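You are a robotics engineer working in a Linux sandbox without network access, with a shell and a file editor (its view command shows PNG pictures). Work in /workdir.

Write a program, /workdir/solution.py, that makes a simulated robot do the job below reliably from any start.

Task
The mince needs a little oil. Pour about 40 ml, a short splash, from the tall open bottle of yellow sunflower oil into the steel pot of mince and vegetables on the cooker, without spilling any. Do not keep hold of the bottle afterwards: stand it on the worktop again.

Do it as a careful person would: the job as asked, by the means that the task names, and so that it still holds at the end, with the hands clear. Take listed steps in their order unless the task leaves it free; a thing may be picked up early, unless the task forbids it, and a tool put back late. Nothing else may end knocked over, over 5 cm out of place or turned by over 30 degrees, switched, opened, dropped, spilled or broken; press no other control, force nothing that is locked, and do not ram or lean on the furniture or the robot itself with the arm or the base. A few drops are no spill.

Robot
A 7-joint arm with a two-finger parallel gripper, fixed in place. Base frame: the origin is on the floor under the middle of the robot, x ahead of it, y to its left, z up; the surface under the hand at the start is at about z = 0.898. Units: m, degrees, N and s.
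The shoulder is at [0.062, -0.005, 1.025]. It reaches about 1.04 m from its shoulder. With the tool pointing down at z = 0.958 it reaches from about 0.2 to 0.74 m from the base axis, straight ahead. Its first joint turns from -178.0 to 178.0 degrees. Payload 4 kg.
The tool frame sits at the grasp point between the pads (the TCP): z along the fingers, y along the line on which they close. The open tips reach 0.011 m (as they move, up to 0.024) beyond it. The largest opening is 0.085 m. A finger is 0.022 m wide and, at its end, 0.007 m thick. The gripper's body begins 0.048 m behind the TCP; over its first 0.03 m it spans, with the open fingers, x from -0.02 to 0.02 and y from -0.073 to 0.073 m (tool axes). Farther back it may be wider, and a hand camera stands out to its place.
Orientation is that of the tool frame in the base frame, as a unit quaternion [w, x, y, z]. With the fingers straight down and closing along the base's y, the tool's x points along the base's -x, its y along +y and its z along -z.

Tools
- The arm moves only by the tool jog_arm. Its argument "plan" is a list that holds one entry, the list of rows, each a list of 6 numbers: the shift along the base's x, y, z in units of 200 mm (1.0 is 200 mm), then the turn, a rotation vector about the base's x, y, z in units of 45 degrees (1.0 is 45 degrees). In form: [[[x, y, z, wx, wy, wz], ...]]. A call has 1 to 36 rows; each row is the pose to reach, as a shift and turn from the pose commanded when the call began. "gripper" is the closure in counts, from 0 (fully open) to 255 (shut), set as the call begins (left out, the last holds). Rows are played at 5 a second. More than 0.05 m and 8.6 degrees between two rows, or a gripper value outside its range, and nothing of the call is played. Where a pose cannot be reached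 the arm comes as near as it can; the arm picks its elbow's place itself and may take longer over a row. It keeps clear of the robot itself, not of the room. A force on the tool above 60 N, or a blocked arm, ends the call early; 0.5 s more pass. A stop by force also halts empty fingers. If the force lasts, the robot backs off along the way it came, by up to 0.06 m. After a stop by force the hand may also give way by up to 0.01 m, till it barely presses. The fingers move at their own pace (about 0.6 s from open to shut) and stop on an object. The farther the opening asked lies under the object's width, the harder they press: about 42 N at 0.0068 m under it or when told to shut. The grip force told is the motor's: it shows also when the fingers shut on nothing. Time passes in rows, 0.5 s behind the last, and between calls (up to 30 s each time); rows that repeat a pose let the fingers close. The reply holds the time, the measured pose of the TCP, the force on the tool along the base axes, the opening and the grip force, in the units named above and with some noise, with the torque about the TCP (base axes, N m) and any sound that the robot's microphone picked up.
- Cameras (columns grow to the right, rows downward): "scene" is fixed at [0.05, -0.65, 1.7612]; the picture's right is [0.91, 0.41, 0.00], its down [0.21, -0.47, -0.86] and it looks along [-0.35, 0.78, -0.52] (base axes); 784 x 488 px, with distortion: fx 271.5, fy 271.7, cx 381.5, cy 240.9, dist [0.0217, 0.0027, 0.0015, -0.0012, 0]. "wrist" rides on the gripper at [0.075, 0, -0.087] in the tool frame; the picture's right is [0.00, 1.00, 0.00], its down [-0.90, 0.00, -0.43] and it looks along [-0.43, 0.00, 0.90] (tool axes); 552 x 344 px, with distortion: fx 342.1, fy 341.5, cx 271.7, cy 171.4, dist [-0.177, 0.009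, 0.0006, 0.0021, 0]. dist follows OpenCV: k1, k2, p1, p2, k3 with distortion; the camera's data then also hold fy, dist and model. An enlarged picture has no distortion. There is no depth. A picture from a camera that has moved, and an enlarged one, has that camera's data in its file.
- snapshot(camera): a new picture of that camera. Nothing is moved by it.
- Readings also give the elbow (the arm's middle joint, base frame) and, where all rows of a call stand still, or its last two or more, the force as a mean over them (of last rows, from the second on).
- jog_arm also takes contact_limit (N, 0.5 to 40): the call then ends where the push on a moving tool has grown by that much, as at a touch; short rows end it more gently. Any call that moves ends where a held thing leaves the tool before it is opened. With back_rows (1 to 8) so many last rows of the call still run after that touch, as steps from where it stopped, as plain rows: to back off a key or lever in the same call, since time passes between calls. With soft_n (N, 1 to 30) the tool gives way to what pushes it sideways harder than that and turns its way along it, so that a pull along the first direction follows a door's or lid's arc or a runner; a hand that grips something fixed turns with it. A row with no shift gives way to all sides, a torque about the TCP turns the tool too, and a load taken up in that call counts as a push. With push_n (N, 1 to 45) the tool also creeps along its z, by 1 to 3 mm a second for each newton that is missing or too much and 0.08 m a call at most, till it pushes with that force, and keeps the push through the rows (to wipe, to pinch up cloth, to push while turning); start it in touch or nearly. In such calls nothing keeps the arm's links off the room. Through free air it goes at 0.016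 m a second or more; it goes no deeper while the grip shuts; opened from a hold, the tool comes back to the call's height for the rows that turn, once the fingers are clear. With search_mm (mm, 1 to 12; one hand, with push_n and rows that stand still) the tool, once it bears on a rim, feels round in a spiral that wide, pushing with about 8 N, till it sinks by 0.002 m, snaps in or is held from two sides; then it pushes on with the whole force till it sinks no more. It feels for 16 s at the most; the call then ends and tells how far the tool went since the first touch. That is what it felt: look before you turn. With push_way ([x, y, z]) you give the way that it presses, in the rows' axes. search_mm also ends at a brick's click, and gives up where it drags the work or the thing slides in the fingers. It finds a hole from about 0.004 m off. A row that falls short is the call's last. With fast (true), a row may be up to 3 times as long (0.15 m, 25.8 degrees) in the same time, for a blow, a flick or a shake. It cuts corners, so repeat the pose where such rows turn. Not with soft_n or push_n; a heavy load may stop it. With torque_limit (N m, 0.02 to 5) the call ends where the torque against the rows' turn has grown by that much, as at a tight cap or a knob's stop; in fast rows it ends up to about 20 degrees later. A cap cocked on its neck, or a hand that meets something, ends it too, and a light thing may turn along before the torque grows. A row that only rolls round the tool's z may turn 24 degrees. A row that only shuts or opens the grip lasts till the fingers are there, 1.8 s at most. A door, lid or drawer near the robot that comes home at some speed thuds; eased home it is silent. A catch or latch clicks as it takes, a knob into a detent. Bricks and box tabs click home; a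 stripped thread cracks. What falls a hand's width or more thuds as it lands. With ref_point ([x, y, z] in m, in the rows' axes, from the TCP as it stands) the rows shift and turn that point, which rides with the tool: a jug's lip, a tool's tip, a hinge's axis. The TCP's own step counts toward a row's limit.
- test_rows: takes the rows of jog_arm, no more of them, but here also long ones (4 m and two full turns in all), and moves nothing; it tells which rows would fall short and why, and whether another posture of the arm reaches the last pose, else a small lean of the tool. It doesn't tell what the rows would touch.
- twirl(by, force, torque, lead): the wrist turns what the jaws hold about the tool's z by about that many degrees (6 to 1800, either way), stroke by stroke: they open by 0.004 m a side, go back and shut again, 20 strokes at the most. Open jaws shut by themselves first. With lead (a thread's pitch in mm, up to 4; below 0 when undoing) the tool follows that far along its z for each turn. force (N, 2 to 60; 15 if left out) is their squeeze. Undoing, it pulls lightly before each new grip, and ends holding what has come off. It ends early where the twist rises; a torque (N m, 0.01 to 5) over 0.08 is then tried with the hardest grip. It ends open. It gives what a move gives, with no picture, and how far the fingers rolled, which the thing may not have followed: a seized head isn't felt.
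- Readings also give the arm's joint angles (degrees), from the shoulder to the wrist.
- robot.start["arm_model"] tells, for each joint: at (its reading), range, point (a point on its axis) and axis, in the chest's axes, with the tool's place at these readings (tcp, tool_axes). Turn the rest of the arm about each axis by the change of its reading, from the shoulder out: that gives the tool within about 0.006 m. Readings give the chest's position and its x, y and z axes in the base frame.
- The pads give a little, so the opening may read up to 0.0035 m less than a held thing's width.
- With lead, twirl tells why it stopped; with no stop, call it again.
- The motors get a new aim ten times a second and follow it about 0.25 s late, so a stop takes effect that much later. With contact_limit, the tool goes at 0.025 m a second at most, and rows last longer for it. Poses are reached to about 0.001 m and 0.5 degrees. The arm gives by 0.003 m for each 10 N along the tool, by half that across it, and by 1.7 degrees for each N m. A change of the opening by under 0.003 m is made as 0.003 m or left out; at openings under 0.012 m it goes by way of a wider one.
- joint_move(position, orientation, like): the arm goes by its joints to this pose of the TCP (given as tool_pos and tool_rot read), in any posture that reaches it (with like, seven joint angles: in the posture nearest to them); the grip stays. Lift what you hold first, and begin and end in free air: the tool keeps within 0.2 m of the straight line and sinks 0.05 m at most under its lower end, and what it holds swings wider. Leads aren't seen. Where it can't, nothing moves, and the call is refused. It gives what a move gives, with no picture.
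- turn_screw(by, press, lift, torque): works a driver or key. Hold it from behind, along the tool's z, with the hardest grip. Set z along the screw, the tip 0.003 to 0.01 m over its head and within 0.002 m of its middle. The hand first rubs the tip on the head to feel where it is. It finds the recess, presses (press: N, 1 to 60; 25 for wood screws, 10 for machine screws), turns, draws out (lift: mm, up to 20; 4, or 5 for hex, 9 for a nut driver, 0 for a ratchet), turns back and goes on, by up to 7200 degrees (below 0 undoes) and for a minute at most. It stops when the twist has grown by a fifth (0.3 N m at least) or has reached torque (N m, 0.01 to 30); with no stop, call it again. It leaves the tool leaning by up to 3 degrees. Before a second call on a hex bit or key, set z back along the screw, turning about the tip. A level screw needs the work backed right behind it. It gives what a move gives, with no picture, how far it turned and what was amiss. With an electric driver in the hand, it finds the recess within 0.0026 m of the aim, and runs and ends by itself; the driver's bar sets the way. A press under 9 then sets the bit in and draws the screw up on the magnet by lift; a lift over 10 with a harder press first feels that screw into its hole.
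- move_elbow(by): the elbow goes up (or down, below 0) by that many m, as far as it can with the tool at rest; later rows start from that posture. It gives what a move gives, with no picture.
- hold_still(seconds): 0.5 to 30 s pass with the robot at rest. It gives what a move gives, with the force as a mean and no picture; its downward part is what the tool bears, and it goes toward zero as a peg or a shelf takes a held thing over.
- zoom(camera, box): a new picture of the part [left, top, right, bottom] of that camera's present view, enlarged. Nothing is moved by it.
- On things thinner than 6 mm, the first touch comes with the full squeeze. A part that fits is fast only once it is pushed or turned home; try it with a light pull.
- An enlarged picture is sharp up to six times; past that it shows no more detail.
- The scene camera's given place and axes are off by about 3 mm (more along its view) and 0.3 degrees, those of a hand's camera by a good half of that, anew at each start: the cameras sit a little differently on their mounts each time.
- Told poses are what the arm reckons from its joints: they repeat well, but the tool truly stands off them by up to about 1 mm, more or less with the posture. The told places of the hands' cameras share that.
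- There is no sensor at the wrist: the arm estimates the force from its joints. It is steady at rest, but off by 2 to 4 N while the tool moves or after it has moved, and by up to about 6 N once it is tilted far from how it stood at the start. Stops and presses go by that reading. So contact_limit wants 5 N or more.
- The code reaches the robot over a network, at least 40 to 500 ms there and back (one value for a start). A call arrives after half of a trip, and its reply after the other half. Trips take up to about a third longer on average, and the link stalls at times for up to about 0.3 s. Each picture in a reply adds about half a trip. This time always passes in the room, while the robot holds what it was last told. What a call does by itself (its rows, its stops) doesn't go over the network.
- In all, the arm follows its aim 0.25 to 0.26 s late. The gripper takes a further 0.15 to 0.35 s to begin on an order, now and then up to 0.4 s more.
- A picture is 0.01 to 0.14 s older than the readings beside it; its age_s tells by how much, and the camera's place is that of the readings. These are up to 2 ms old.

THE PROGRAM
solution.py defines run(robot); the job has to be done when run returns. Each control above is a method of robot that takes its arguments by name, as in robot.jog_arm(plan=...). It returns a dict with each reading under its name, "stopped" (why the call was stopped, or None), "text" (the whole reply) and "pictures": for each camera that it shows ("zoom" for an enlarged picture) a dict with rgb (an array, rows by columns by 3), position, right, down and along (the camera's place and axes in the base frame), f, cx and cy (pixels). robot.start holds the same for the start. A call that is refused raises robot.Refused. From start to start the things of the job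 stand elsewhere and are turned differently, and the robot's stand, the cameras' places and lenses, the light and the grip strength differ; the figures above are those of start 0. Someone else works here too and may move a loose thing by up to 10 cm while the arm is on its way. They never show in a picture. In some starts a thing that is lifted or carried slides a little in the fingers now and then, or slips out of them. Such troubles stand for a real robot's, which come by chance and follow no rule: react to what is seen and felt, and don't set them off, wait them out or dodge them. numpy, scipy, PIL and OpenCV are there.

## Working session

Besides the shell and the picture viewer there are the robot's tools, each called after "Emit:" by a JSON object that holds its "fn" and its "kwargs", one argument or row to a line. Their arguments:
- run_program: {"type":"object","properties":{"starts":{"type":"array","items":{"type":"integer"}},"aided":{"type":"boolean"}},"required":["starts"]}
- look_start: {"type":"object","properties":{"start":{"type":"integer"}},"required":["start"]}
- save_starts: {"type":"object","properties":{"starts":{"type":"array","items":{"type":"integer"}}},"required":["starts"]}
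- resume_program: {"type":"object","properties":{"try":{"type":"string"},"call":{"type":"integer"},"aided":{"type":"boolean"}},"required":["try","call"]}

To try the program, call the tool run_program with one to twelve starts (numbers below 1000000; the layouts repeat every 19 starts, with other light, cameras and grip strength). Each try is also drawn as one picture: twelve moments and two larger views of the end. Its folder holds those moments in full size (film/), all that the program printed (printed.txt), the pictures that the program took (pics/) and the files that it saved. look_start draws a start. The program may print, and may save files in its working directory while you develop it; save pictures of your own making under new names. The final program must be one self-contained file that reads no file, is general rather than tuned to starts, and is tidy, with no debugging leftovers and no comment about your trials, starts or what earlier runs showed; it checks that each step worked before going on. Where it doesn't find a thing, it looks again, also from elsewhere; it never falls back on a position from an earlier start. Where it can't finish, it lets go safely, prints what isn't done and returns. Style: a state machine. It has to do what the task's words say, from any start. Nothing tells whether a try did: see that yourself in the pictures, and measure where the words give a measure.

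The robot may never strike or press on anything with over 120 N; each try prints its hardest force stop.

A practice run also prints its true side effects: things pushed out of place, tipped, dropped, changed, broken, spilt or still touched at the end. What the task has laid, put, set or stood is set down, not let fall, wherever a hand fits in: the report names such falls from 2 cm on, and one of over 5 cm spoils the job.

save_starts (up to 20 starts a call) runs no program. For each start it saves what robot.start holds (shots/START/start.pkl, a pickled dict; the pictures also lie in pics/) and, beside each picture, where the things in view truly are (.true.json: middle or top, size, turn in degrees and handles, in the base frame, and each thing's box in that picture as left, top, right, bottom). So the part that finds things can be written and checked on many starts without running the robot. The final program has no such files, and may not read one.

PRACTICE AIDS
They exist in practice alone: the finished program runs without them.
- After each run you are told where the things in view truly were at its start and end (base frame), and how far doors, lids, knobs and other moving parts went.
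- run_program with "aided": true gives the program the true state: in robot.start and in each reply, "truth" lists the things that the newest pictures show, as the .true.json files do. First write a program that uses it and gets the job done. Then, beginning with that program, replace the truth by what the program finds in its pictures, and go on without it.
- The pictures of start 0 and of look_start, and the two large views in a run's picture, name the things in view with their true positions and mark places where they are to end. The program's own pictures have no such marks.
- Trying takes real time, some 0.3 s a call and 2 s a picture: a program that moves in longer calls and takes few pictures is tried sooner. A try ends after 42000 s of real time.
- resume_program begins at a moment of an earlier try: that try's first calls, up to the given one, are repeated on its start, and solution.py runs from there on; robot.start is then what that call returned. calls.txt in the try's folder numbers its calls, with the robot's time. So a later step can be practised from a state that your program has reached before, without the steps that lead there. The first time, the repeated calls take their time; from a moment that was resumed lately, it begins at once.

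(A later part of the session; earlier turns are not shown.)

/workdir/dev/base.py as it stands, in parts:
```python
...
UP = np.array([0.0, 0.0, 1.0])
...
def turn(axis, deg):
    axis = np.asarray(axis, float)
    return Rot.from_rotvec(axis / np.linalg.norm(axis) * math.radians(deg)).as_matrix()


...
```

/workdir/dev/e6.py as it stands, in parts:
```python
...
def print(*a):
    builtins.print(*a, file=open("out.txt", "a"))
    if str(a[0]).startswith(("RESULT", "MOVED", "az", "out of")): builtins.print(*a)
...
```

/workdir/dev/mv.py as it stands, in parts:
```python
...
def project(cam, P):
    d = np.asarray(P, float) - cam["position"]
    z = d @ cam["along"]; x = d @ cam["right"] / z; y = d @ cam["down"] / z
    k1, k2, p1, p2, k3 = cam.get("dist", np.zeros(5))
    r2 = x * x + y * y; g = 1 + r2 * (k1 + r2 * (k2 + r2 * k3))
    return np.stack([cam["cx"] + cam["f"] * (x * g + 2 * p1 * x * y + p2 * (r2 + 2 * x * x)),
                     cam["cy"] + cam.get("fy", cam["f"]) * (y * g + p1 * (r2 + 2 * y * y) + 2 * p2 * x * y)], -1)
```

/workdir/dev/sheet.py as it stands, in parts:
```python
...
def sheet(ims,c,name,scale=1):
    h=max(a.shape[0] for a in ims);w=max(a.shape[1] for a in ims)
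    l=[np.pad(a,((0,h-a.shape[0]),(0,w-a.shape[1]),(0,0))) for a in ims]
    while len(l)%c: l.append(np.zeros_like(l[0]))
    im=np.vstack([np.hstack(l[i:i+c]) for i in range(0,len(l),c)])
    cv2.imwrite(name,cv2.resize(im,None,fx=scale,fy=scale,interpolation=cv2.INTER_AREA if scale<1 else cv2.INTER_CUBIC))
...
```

```bash
cd /workdir; ls; ls dev; cat dev/base.py dev/mv.py dev/gauge.py dev/e6.py
```

```text
crop.py
dev
pics
runs
shots
solution.py
start0
summ.py
v.png
v2.png
v_sc0.png
v_sc1.png
v_sc2.png
v_wr0.png
v_wr1.png
base.py
e1.py
e2.py
e3.py
e4.py
e5.py
e6.py
fit1.py
gauge.py
lay.py
mv.py
plot.py
sheet.py
showlog.py
ws.py
ws2.py
import math
import time
import numpy as np
import cv2
from scipy.spatial.transform import Rotation as Rot
from scipy.optimize import least_squares

UP = np.array([0.0, 0.0, 1.0])


def quat_to_mat(q):
    return Rot.from_quat([q[1], q[2], q[3], q[0]]).as_matrix()


def mat_to_quat(m):
    x, y, z, w = Rot.from_matrix(m).as_quat()
    return [float(w), float(x), float(y), float(z)]


def turn(axis, deg):
    axis = np.asarray(axis, float)
    return Rot.from_rotvec(axis / np.linalg.norm(axis) * math.radians(deg)).as_matrix()


def heading(deg):
    return np.array([math.cos(math.radians(deg)), math.sin(math.radians(deg)), 0.0])


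def hand_axes(azimuth, pitch, camera_up=True):
    z = heading(azimuth) * math.cos(math.radians(pitch)) - UP * math.sin(math.radians(pitch))
    y = heading(azimuth - 90 if camera_up else azimuth + 90)
    return np.column_stack([np.cross(y, z), y, z])


class Kin:
    def __init__(self, start):
        m = start["arm_model"]
        self.at = np.array(m["at"]); self.range = np.array(m["range"])
        o = np.array(start["chest position"]); A = np.array(start["chest axes"]).T
        self.point = np.array(m["point"]) @ A.T + o
        self.axis = np.array(m["axis"]) @ A.T
        self.axis /= np.linalg.norm(self.axis, axis=1)[:, None]
        self.tcp = A @ np.array(m["tcp"]) + o
        self.rot = Rot.from_matrix(A @ np.array(m["tool_axes"]).T).as_matrix()

    def chain(self, q):
        R = np.eye(3); t = np.zeros(3); pts = []; axs = []
        for a, p, d in zip(self.axis, self.point, np.radians(np.asarray(q) - self.at)):
            pts.append(R @ p + t); axs.append(R @ a)
            K = np.array([[0, -a[2], a[1]], [a[2], 0, -a[0]], [-a[1], a[0], 0]])
            Q = np.eye(3) + math.sin(d) * K + (1 - math.cos(d)) * K @ K
            t = t + R @ (p - Q @ p); R = R @ Q
        return R @ self.tcp + t, R @ self.rot, np.array(pts), np.array(axs)

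    def solve(self, pos, rot, q0, iters=60):
        q = np.array(q0, float)
        for _ in range(iters):
            p, R, pts, axs = self.chain(q)
            e = np.r_[pos - p, 0.3 * Rot.from_matrix(rot @ R.T).as_rotvec()]
            if np.linalg.norm(e) < 1e-4:
                return q
            J = np.vstack([np.cross(axs, p - pts).T, 0.3 * axs.T])
            free = np.ones(7, bool)
            for _ in range(3):
                Jf = J * free
                dq = np.degrees(Jf.T @ np.linalg.solve(Jf @ Jf.T + 1e-4 * np.eye(6), e))
                dq *= min(1, 15 / (np.abs(dq).max() + 1e-9))
                out = (q + dq < self.range[:, 0]) | (q + dq > self.range[:, 1])
                if not (out & free).any(): break
                free &= ~out
            q = np.clip(q + dq, self.range[:, 0], self.range[:, 1])
        return None

def pose(r): return np.array(r["tool_pos"]), quat_to_mat(r["tool_rot"])

class Arm:
    def __init__(self, robot):
        self.robot = robot; self.r = robot.start
    def do(self, name, **kw):
        r = getattr(self.robot, name)(**kw)
        if "tool_pos" in r: self.r = r
        if r["stopped"]: print("STOPPED", r["stopped"])
        for k in r:
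            if k.startswith("out of reach") or "sound" in k or "heard" in k: print(k, r[k])
        return r
    def line(self, pos=None, rot=None, speed=0.12, spin=25, **kw):
        p0, R0 = pose(self.r)
        pos = p0 if pos is None else np.asarray(pos); rot = R0 if rot is None else rot
        d = pos - p0; w = np.degrees(Rot.from_matrix(rot @ R0.T).as_rotvec())
        n = max(2, math.ceil(5 * 1.57 * max(np.linalg.norm(d) / speed, np.linalg.norm(w) / spin)))
        n = min(n, 36)
        s = (1 - np.cos(np.pi * np.arange(1, n + 1) / n)) / 2
        rows = [list(np.r_[d * t / 0.2, w * t / 45]) for t in s]
        return self.do("jog_arm", plan=[rows], **kw)
    def grip(self, c, n=3):
        return self.do("jog_arm", plan=[[[0] * 6] * n], gripper=c)
    def show(self, tag=""):
        r = self.r
        b = [t for t in r.get("truth", []) if "bottle" in t["name"]]
        print(tag, "t", r["time_s"], r["tool_pos"], "F", r.get("mean force", r["wrist_force"]), "T", r["wrist_torque"], "w", r["width"], r["grasp_force"], "q", r["joint angles"], [(t["centre"], t["yaw"], t["tilt"]) for t in b])

def thing(a, name):
    b = [t for t in a.r["truth"] if name in t["name"]][0]
    return np.array(b["centre"]), b["yaw"]

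def project(cam, P):
    d = np.asarray(P, float) - cam["position"]
    z = d @ cam["along"]; x = d @ cam["right"] / z; y = d @ cam["down"] / z
    k1, k2, p1, p2, k3 = cam.get("dist", np.zeros(5))
    r2 = x * x + y * y; g = 1 + r2 * (k1 + r2 * (k2 + r2 * k3))
    return np.stack([cam["cx"] + cam["f"] * (x * g + 2 * p1 * x * y + p2 * (r2 + 2 * x * x)),
                     cam["cy"] + cam.get("fy", cam["f"]) * (y * g + p1 * (r2 + 2 * y * y) + 2 * p2 * x * y)], -1)

class Gauge:
    """Particle filter for the volume poured, from the tilt and the weight lost while the arm is still."""
    N_PER_ML = 0.92 * 9.81e-3

    def __init__(self, now, tilt, onset_low, onset_high, count=20000):
        self.rng = np.random.default_rng(0)
        self.time, self.tilt = now, tilt
        self.onset = self.rng.uniform(onset_low, onset_high, count)
        self.per_deg = 40.0 * np.exp(self.rng.normal(0, 0.08, count))
        self.k = 6.2 * np.exp(self.rng.normal(0, 0.12, count))
        self.poured = np.zeros(count)
        self.offset = None
        self.variance = 0.0

    def excess(self, tilt=None):
        return self.per_deg * ((self.tilt if tilt is None else tilt) - self.onset) - self.poured

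    def flow(self, tilt=None):
        return self.k * (np.maximum(self.excess(tilt), 0) / 50) ** 1.5

    def advance(self, until, tilt=None):
        span = until - self.time
        if span <= 0:
            return
        tilt = self.tilt if tilt is None else tilt
        steps = math.ceil(span / 0.1)
        for i in range(steps):
            at = self.tilt + (tilt - self.tilt) * (i + 0.5) / steps
            self.poured += np.minimum(self.flow(at), 60) * span / steps
        n = len(self.onset)
        jolt = self.rng.random(n) < 0.003 * span
        self.onset += self.rng.normal(0, 1, n) * np.where(jolt, 0.6, 0.015 * math.sqrt(span))
        self.variance += 2.2 * span
        self.time, self.tilt = until, tilt

    def moved(self, begin, end, tilt):
        self.advance(begin)
        self.advance(end, tilt)
        self.offset = None

    def weigh(self, when, force):
        self.advance(when)
        gap = force / self.N_PER_ML - self.poured
        if self.offset is None:
            self.offset, self.variance = gap, 2.5
            return
        total = self.variance + 1.5
        miss = gap - self.offset
        weight = (1 + miss ** 2 / total / 8) ** -4.5
        self.offset += miss * self.variance / total
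        self.variance *= 1.5 / total
        n = len(weight)
        keep = np.searchsorted(np.cumsum(weight) / weight.sum(), (np.arange(n) + self.rng.random()) / n).clip(0, n - 1)
        for name in ("onset", "per_deg", "k", "poured", "offset"):
            setattr(self, name, getattr(self, name)[keep])

import builtins
def print(*a):
    builtins.print(*a, file=open("out.txt", "a"))
    if str(a[0]).startswith(("RESULT", "MOVED", "az", "out of")): builtins.print(*a)
def run(robot):
    import json
    s = robot.start; a = Arm(robot); shots = []; log = []
    truth = {t["name"]: t for t in s["truth"]}
    do0 = a.do
    def do(name, **kw):
        r = do0(name, **kw)
        for t in r.get("truth", []):
            if "bottle" in t["name"] or "pot" in t["name"]: truth[t["name"]] = t
        b = truth["sunflower oil bottle"]
        log.append(dict(call=name, t=a.r["time_s"], pos=a.r["tool_pos"], rot=a.r["tool_rot"], f=a.r.get("mean force"), w=a.r["width"], g=a.r["grasp_force"], q=a.r["joint angles"], b=b["centre"], yaw=b["yaw"], tilt=b["tilt"], pot=truth["steel pot"]["centre"]))
        return r
    a.do = do
    def bottle(): b = truth["sunflower oil bottle"]; return np.array(b["centre"]), b["yaw"]
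    def shot(tag, cam="wrist", box=None):
        r = a.do("zoom", camera=cam, box=box) if box else a.do("snapshot", camera=cam)
        p = list(r["pictures"].values())[0]
        shots.append(dict(tag=tag, cam={k: (v.tolist() if hasattr(v, "tolist") else v) for k, v in p.items() if k != "rgb"}, bottle=truth["sunflower oil bottle"], pot=truth["steel pot"], pos=a.r["tool_pos"], rot=a.r["tool_rot"], t=a.r["time_s"]))
        cv2.imwrite(f"s_{len(shots)-1:02d}_{tag}.png", p["rgb"][..., ::-1])
        json.dump(shots, open("shots.json", "w")); json.dump(log, open("log.json", "w"))
        return p
    p, R = pose(a.r)
    az0 = math.degrees(math.atan2(p[1], p[0] - 0.06))
    a.line(np.array([.06, 0, 1.35]) + heading(az0) * 0.29, turn(heading(az0 + 90), -18) @ R); a.show("up")
    a.do("joint_move", position=[0.23, 0.06, 1.36], orientation=mat_to_quat(hand_axes(0, 67, False)), like=[25, -20, 0, 90, 0, 95, 155]); a.show("survey")
    pic = shot("survey")
    c, yaw = bottle(); uv = project(pic, c - UP * 0.02)
    u = int(np.clip(uv[0], 100, 452)); v = int(np.clip(uv[1], 62, 282))
    shot("surveyzoom", box=[u - 100, v - 62, u + 100, v + 62])
    a.do("joint_move", position=[0.50, -0.15, 1.37], orientation=mat_to_quat(hand_axes(35, 20)), like=[-60, 20, 0, 70, 100, -100, -90]); a.show("ready")
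    shot("scene_ready", "scene")
    for attempt in range(3):
        c, yaw = bottle()
        rel = c[:2] - [0.06, 0]; r = np.hypot(*rel); azb = math.degrees(math.atan2(rel[1], rel[0]))
        want = azb + np.interp(r, [0.3, 0.45, 0.6, 0.72, 0.8], [64, 58, 52, 45, 35])
        az = want + (yaw - want + 22.5) % 45 - 22.5
        print("az", az, "want", want, "diag", round((az - yaw) / 45) % 2)
        R = hand_axes(az, 0); c[2] = 1.02
        a.line(c - heading(az) * 0.11 + UP * 0.24, hand_axes(az, 15)); a.show("above")
        shot("above")
        if np.linalg.norm(bottle()[0][:2] - c[:2]) > 0.01: print("MOVED above"); continue
        a.line(c - heading(az) * 0.12 + UP * 0.05, R); a.show("standoff")
        shot("standoff")
        if np.linalg.norm(bottle()[0][:2] - c[:2]) < 0.01:
            a.line(c - heading(az) * 0.065, R); a.show("near")
            shot("near")
            if np.linalg.norm(bottle()[0][:2] - c[:2]) < 0.01: break
        print("MOVED low"); a.line(pose(a.r)[0] - heading(az) * 0.03); a.line(pose(a.r)[0] + UP * 0.24, hand_axes(az, 15))
    a.line(c + heading(az) * 0.002, R, speed=0.04); a.do("hold_still", seconds=0.5); a.show("in")
    a.grip(36 if round((az - yaw) / 45) % 2 else 45, 5); a.show("gripped")
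    shot("gripped")
    a.line(c + UP * 0.02, R, speed=0.04); a.line(c + UP * 0.14, R); a.do("hold_still", seconds=2); a.show("lifted")
    shot("lifted")
    pot = np.array(truth["steel pot"]["centre"]); azp = math.degrees(math.atan2(pot[1], pot[0] - 0.06))
    Rp = hand_axes(azp, 0)
    t = pot + heading(azp - 90) * 0.21 + heading(azp) * 0.015; t[2] = 1.15
    a.line(t, Rp); a.do("hold_still", seconds=2); a.show("at pot")
    shot("atpot"); shot("scene_atpot", "scene")
    t[2] = 1.115
    def tilt(): return math.degrees(math.acos(quat_to_mat(a.r["tool_rot"])[2, 0]))
    a.line(t, turn(heading(azp), -72) @ Rp, spin=20); a.show("tilted")
    shot("scene_tilted", "scene")
    g = Gauge(a.r["time_s"], tilt(), 72, 96)
    while True:
        for i in range(2 if g.offset is None else 1):
            a.do("hold_still", seconds=0.5); g.weigh(a.r["time_s"] - 0.5, a.r["mean force"][2])
        P = g.poured.mean(); Q = g.flow().mean(); E = g.excess()
        print("tilt %.2f t %.1f F %.2f P %.1f+-%.1f Q %.1f E %.0f %.0f %.0f" % (g.tilt, g.time, a.r["mean force"][2], P, g.poured.std(), Q, *np.percentile(E, [5, 50, 97])))
        if P + Q * 1.7 >= 40 or g.tilt > 100: break
        step = (40 - P + 35 - np.percentile(E, 97)) / 40
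        if step > 0.7 and np.median(E) < 40 - P + 10:
            a.line(t, turn(heading(azp), -(g.tilt + step)) @ Rp)
            g.moved(a.r["time_s"] - 0.7, a.r["time_s"] - 0.25, tilt())
    last = g.tilt
    rows = [[0, 0, 0, *(heading(azp) * d / 45)] for d in (2, 5, 8, 10, 11)]
    a.do("jog_arm", plan=[rows]); T = a.r["time_s"]
    g.moved(T - 1.3, T - 0.7, last - 8)
    print("RESULT onset %.2f poured %.1f +- %.1f k %.2f S %.1f" % (g.onset.mean(), g.poured.mean(), g.poured.std(), g.k.mean(), g.per_deg.mean()))
    t[2] = 1.15
    a.line(t, Rp, spin=20); a.do("hold_still", seconds=4); a.show("upright")
    shot("after")
    a.line(c + UP * 0.14, R); a.line(c + UP * 0.055, R); a.show("over")
    a.line(c - UP * 0.005, R, speed=0.025, contact_limit=7); a.show("down")
    a.grip(0, 5); a.show("open")
    a.line(pose(a.r)[0] - heading(az) * 0.12, speed=0.05); a.show("end")
    a.line(c - heading(az) * 0.11 + UP * 0.24, hand_axes(az, 15))
    shot("end")
```

```bash
cd /workdir; ls runs; ls runs/008_start0; cat dev/lay.py dev/sheet.py; nproc; free -g
```

```text
002_start7
003_start11
004_start11
005_start11
006_start11
007_start0
007_start1
007_start14
008_start0
008_start1
008_start10
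008_start12
008_start14
008_start2
008_start3
008_start4
008_start5
008_start6
008_start8
008_start9
calls.txt
film
film.png
log.json
out.txt
pics
printed.txt
s_00_survey.png
s_01_surveyzoom.png
s_02_scene_ready.png
s_03_above.png
s_04_standoff.png
s_05_near.png
s_06_gripped.png
s_07_lifted.png
s_08_atpot.png
s_09_scene_atpot.png
s_10_scene_tilted.png
s_11_after.png
s_12_end.png
shots.json
solution.py
import pickle, json, numpy as np
L={}
for s in range(19):
    th={}
    for c in('scene','wrist'):
        for t in json.load(open(f'/workdir/shots/{s}/pics/000_{c}.true.json'))['things']: th[t['name']]=t
    L[s]=dict(b=np.array(th['sunflower oil bottle']['centre']),yaw=th['sunflower oil bottle']['yaw'],pot=np.array(th['steel pot']['centre']),start=pickle.load(open(f'/workdir/shots/{s}/start.pkl','rb')))
U=np.array([.7071,-.7071,0]);V=np.array([.7071,.7071,0])
if __name__=='__main__':
    for s,l in L.items():
        d=l['b']-l['pot']; az=np.degrees(np.arctan2(l['b'][1],l['b'][0]-.06))
        print(s,'rel u,v %.3f %.3f'%(d@U,d@V),'r %.3f'%np.hypot(l['b'][0]-.06,l['b'][1]),'az %.0f'%az,'flats',(l['yaw']+45)%90-45)
import sys,glob,cv2,numpy as np
def sheet(ims,c,name,scale=1):
    h=max(a.shape[0] for a in ims);w=max(a.shape[1] for a in ims)
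    l=[np.pad(a,((0,h-a.shape[0]),(0,w-a.shape[1]),(0,0))) for a in ims]
    while len(l)%c: l.append(np.zeros_like(l[0]))
    im=np.vstack([np.hstack(l[i:i+c]) for i in range(0,len(l),c)])
    cv2.imwrite(name,cv2.resize(im,None,fx=scale,fy=scale,interpolation=cv2.INTER_AREA if scale<1 else cv2.INTER_CUBIC))
if __name__=='__main__':
    ims=[]
    for pat in sys.argv[3:]:
        for f in sorted(glob.glob('/workdir/runs/'+pat)):
            a=cv2.imread(f); cv2.putText(a,f.split('/')[3]+' '+f.split('/')[-1][:-4],(4,16),0,.55,(0,0,255),2); ims.append(a)
    sheet(ims,int(sys.argv[1]),'/workdir/v.png',float(sys.argv[2]))
2
               total        used        free      shared  buff/cache   available
Mem:               3           0           3           0           0           3
Swap:              0           0           0
```

```bash
cd /workdir/dev; python3 sheet.py 3 1 '008_start[0-9]/s_00_survey.png' '008_start1[024]/s_00_survey.png'
```

```text
(no output)
```

View /workdir/v.png

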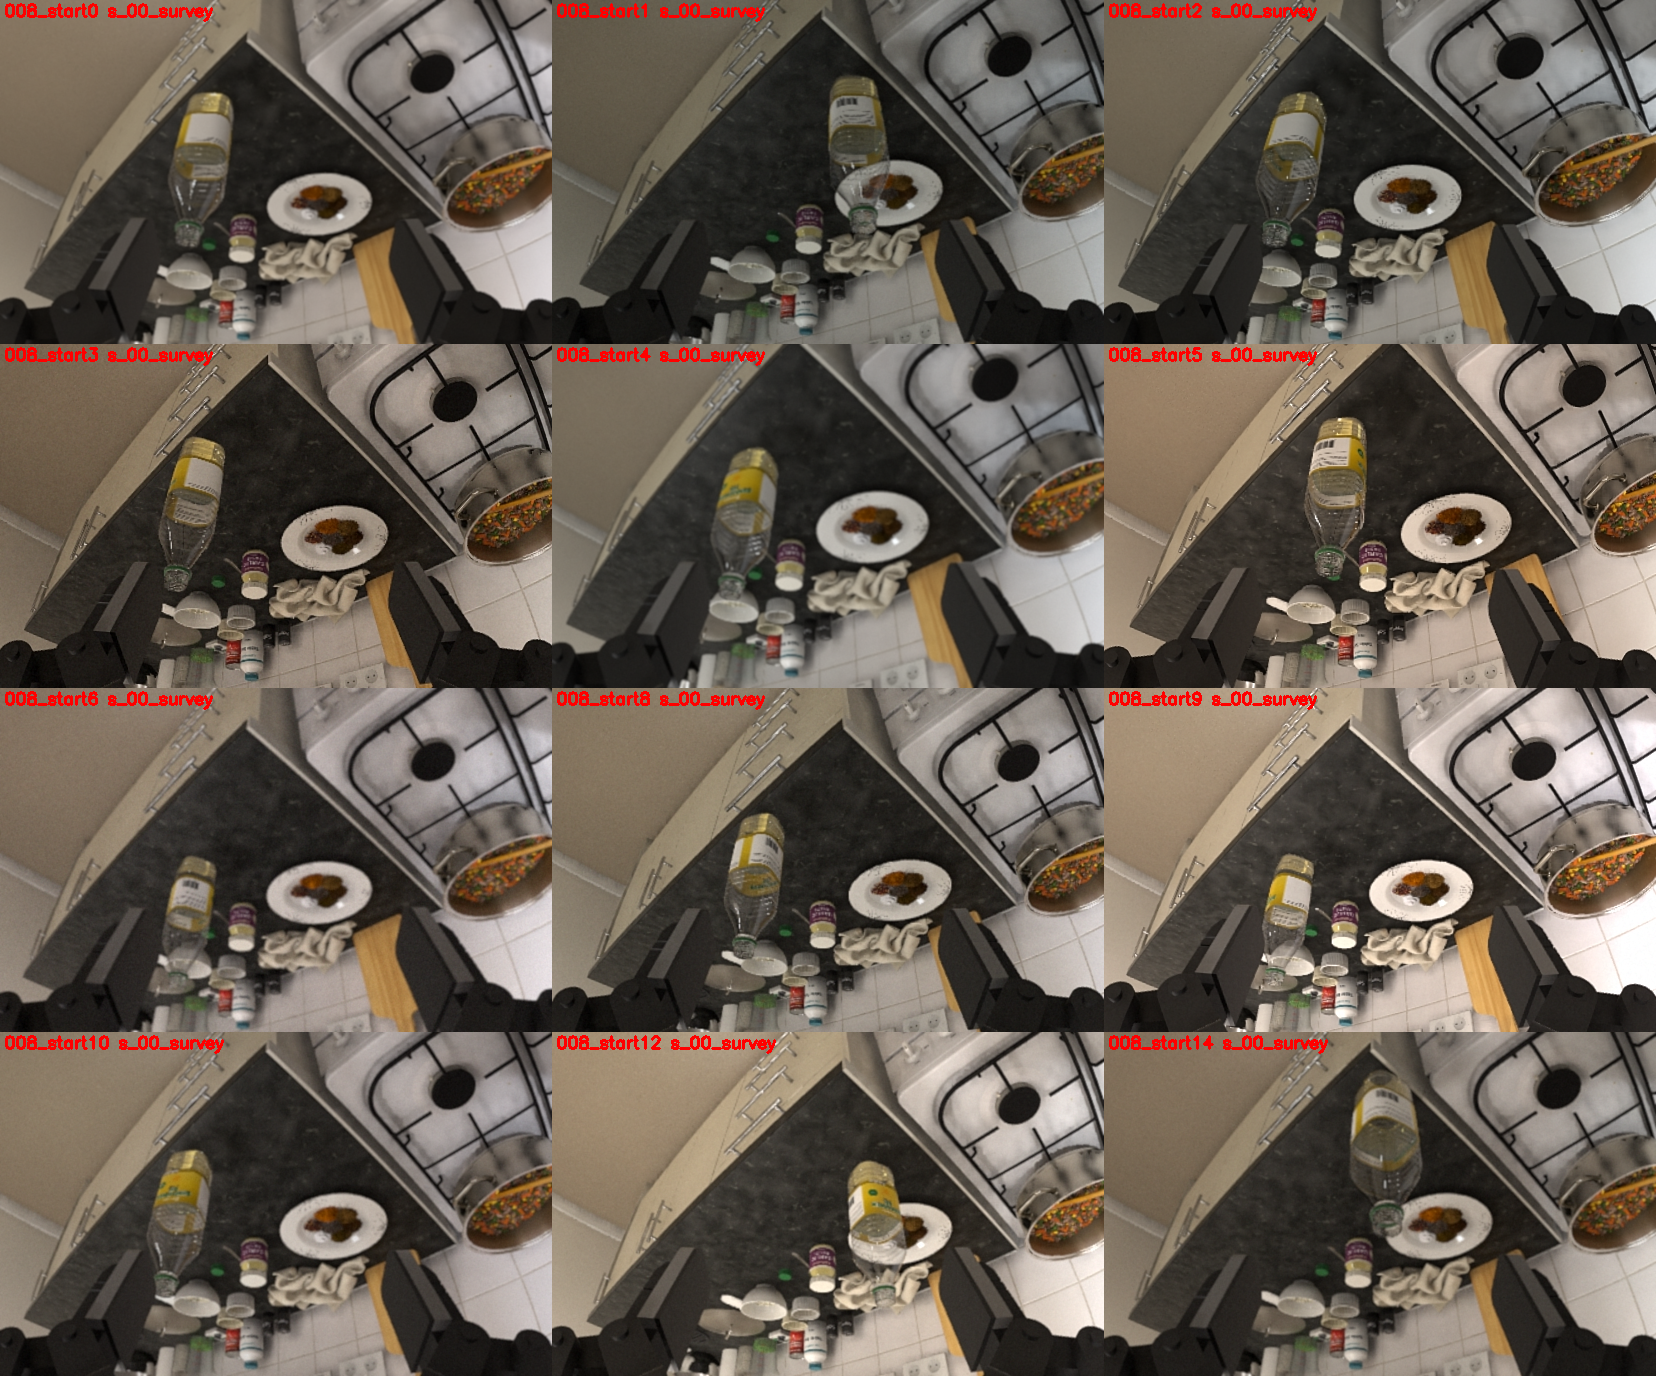

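```bash
cd /workdir/dev; python3 sheet.py 3 1 '008_start[0-3]/s_0[456]_*.png'
```

```text
(no output)
```

View /workdir/v.png

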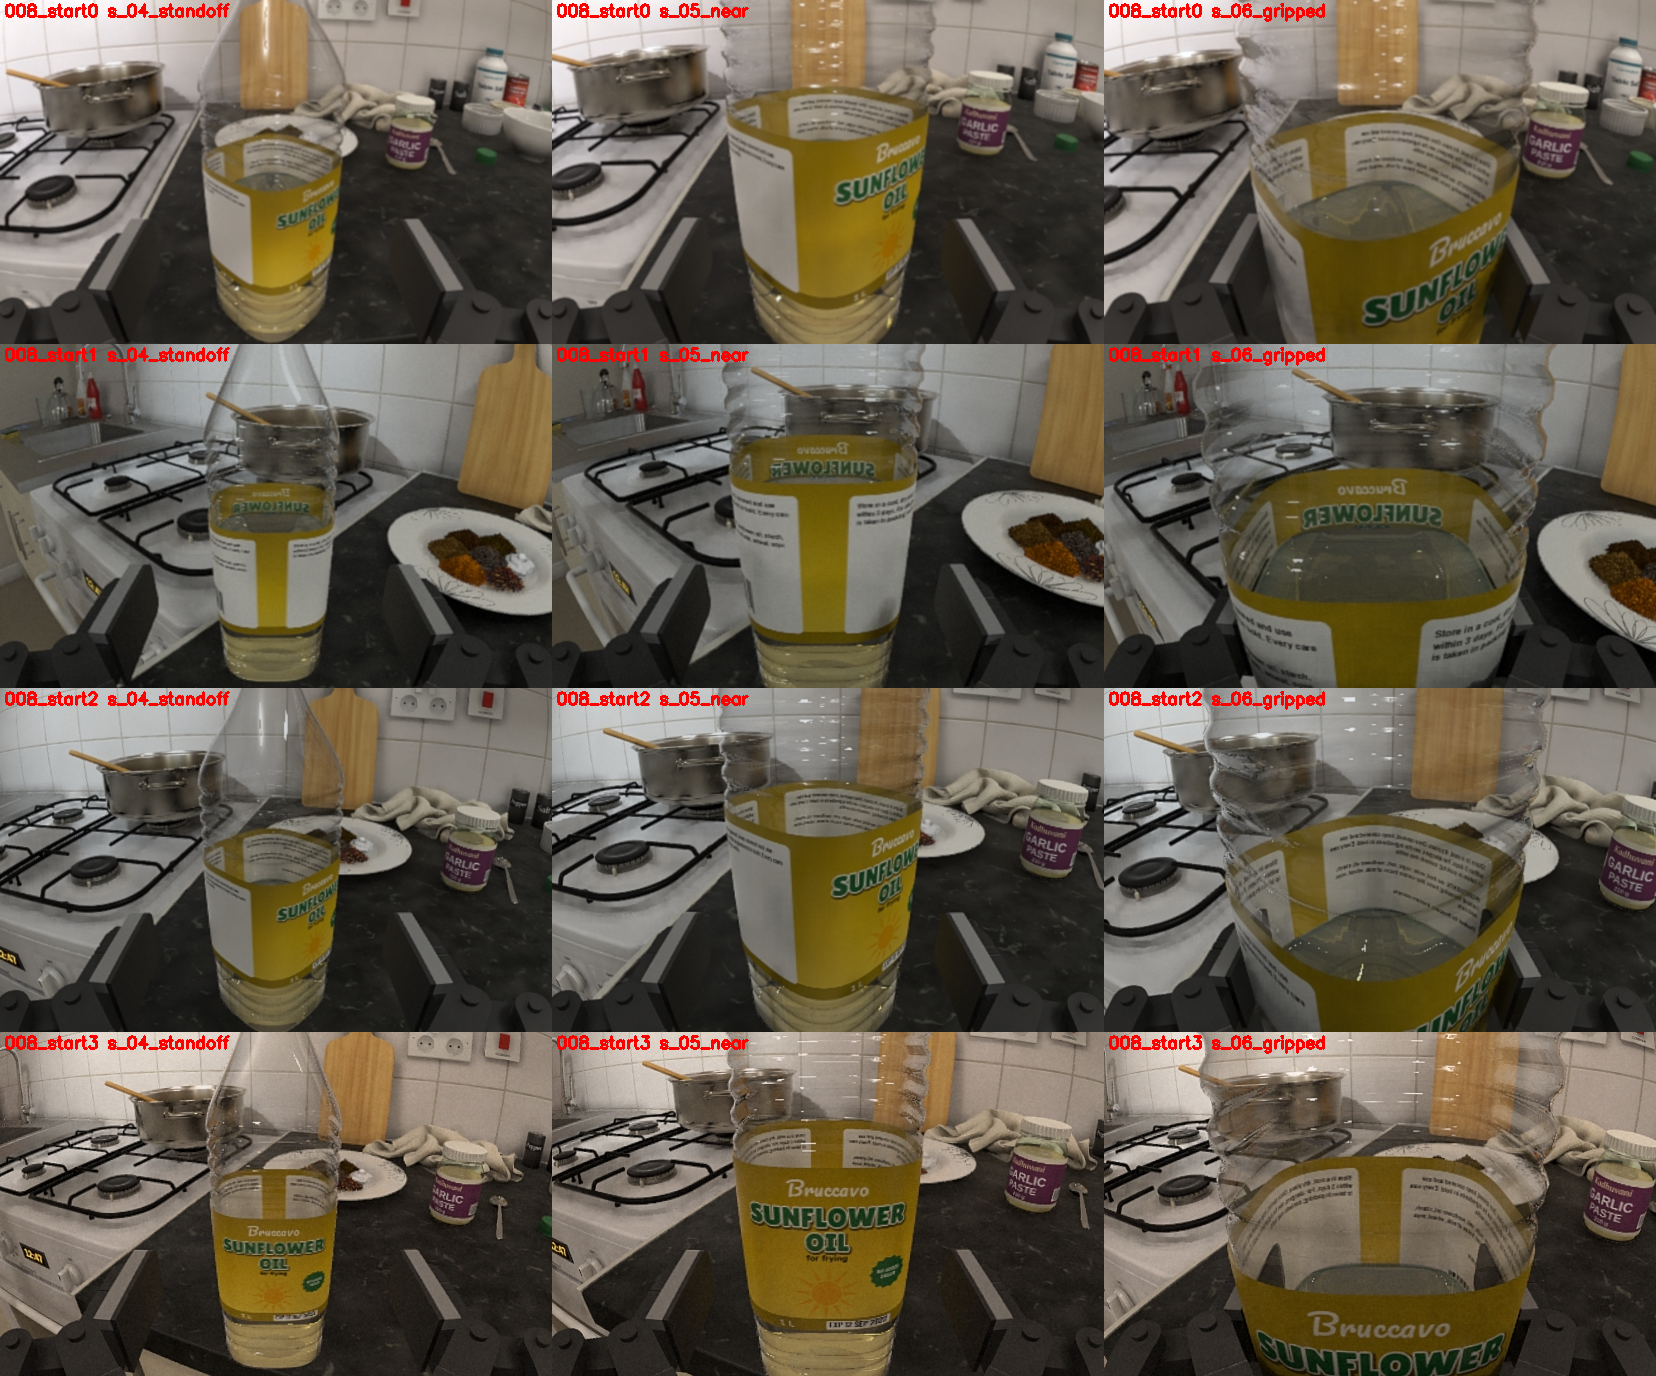

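```bash
cd /workdir/dev; cat > data.py <<'EOF'
import json,glob,cv2,numpy as np,os,sys
exec(open('/workdir/dev/base.py').read()); exec(open('/workdir/dev/mv.py').read())
def load(tags,pat='00[78]_start*'):
    out=[]
    for d in sorted(glob.glob('/workdir/runs/'+pat)):
        if not os.path.exists(d+'/shots.json'): continue
        for i,s in enumerate(json.load(open(d+'/shots.json'))):
            if s['tag'] in tags:
                cam={k:(np.array(v) if isinstance(v,list) else v) for k,v in s['cam'].items()}
                cam['rgb']=cv2.imread(f"{d}/s_{i:02d}_{s['tag']}.png")[...,::-1].copy()
                s['cam']=cam; s['run']=os.path.basename(d); out.append(s)
    return out
from sheet import sheet
EOF
cat > u1.py <<'EOF'
from data import *
S=load(['near'])
print(S[0]['bottle'], {k:v for k,v in S[0]['cam'].items() if k!='rgb'})
def ring(phi,a,n):
    c,s=np.cos(phi),np.sin(phi); r=a/(np.abs(c)**n+np.abs(s)**n)**(1/n)
    return np.stack([r*c,r*s],-1)
ims=[]
for s in S[3:]:
    b=s['bottle']; phi=np.radians(np.arange(-180,180,.25)); h=np.arange(.16,.03,-.0004)
    xy=ring(phi,.0395,3.2)@turn(UP,b['yaw'])[:2,:2].T+b['centre'][:2]
    P=np.concatenate([np.broadcast_to(xy,(len(h),)+xy.shape),np.broadcast_to((.92+h)[:,None,None],(len(h),len(phi),1))],-1)
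    uv=project(s['cam'],P).astype(np.float32)
    im=cv2.remap(s['cam']['rgb'][...,::-1],uv[...,0],uv[...,1],cv2.INTER_CUBIC)
    for z in(.05,.135): im[int((.16-z)/.0004),::4]=(0,0,255)
    for a in range(0,360,45): im[::4,a*4]=(255,0,0)
    ims.append(im)
sheet(ims[:5],1,'/workdir/v.png',1)
EOF
python3 u1.py
```

```text
{'name': 'sunflower oil bottle', 'centre': [0.511, -0.051, 1.056], 'size': [0.08, 0.08, 0.273], 'yaw': -2.0, 'tilt': 0, 'foot_top_z': [0.92, 1.193]} {'position': array([ 0.3998, -0.1554,  1.0864]), 'right': array([ 0.6841, -0.7294,  0.0047]), 'down': array([-0.3115, -0.2979, -0.9024]), 'along': array([ 0.6595,  0.6158, -0.431 ]), 'f': 342.1, 'cx': 271.7, 'cy': 171.4, 'fy': 341.5, 'dist': array([-0.177 ,  0.009 ,  0.0006,  0.0021,  0.    ]), 'model': 'radial', 'age_s': 0.044}
```

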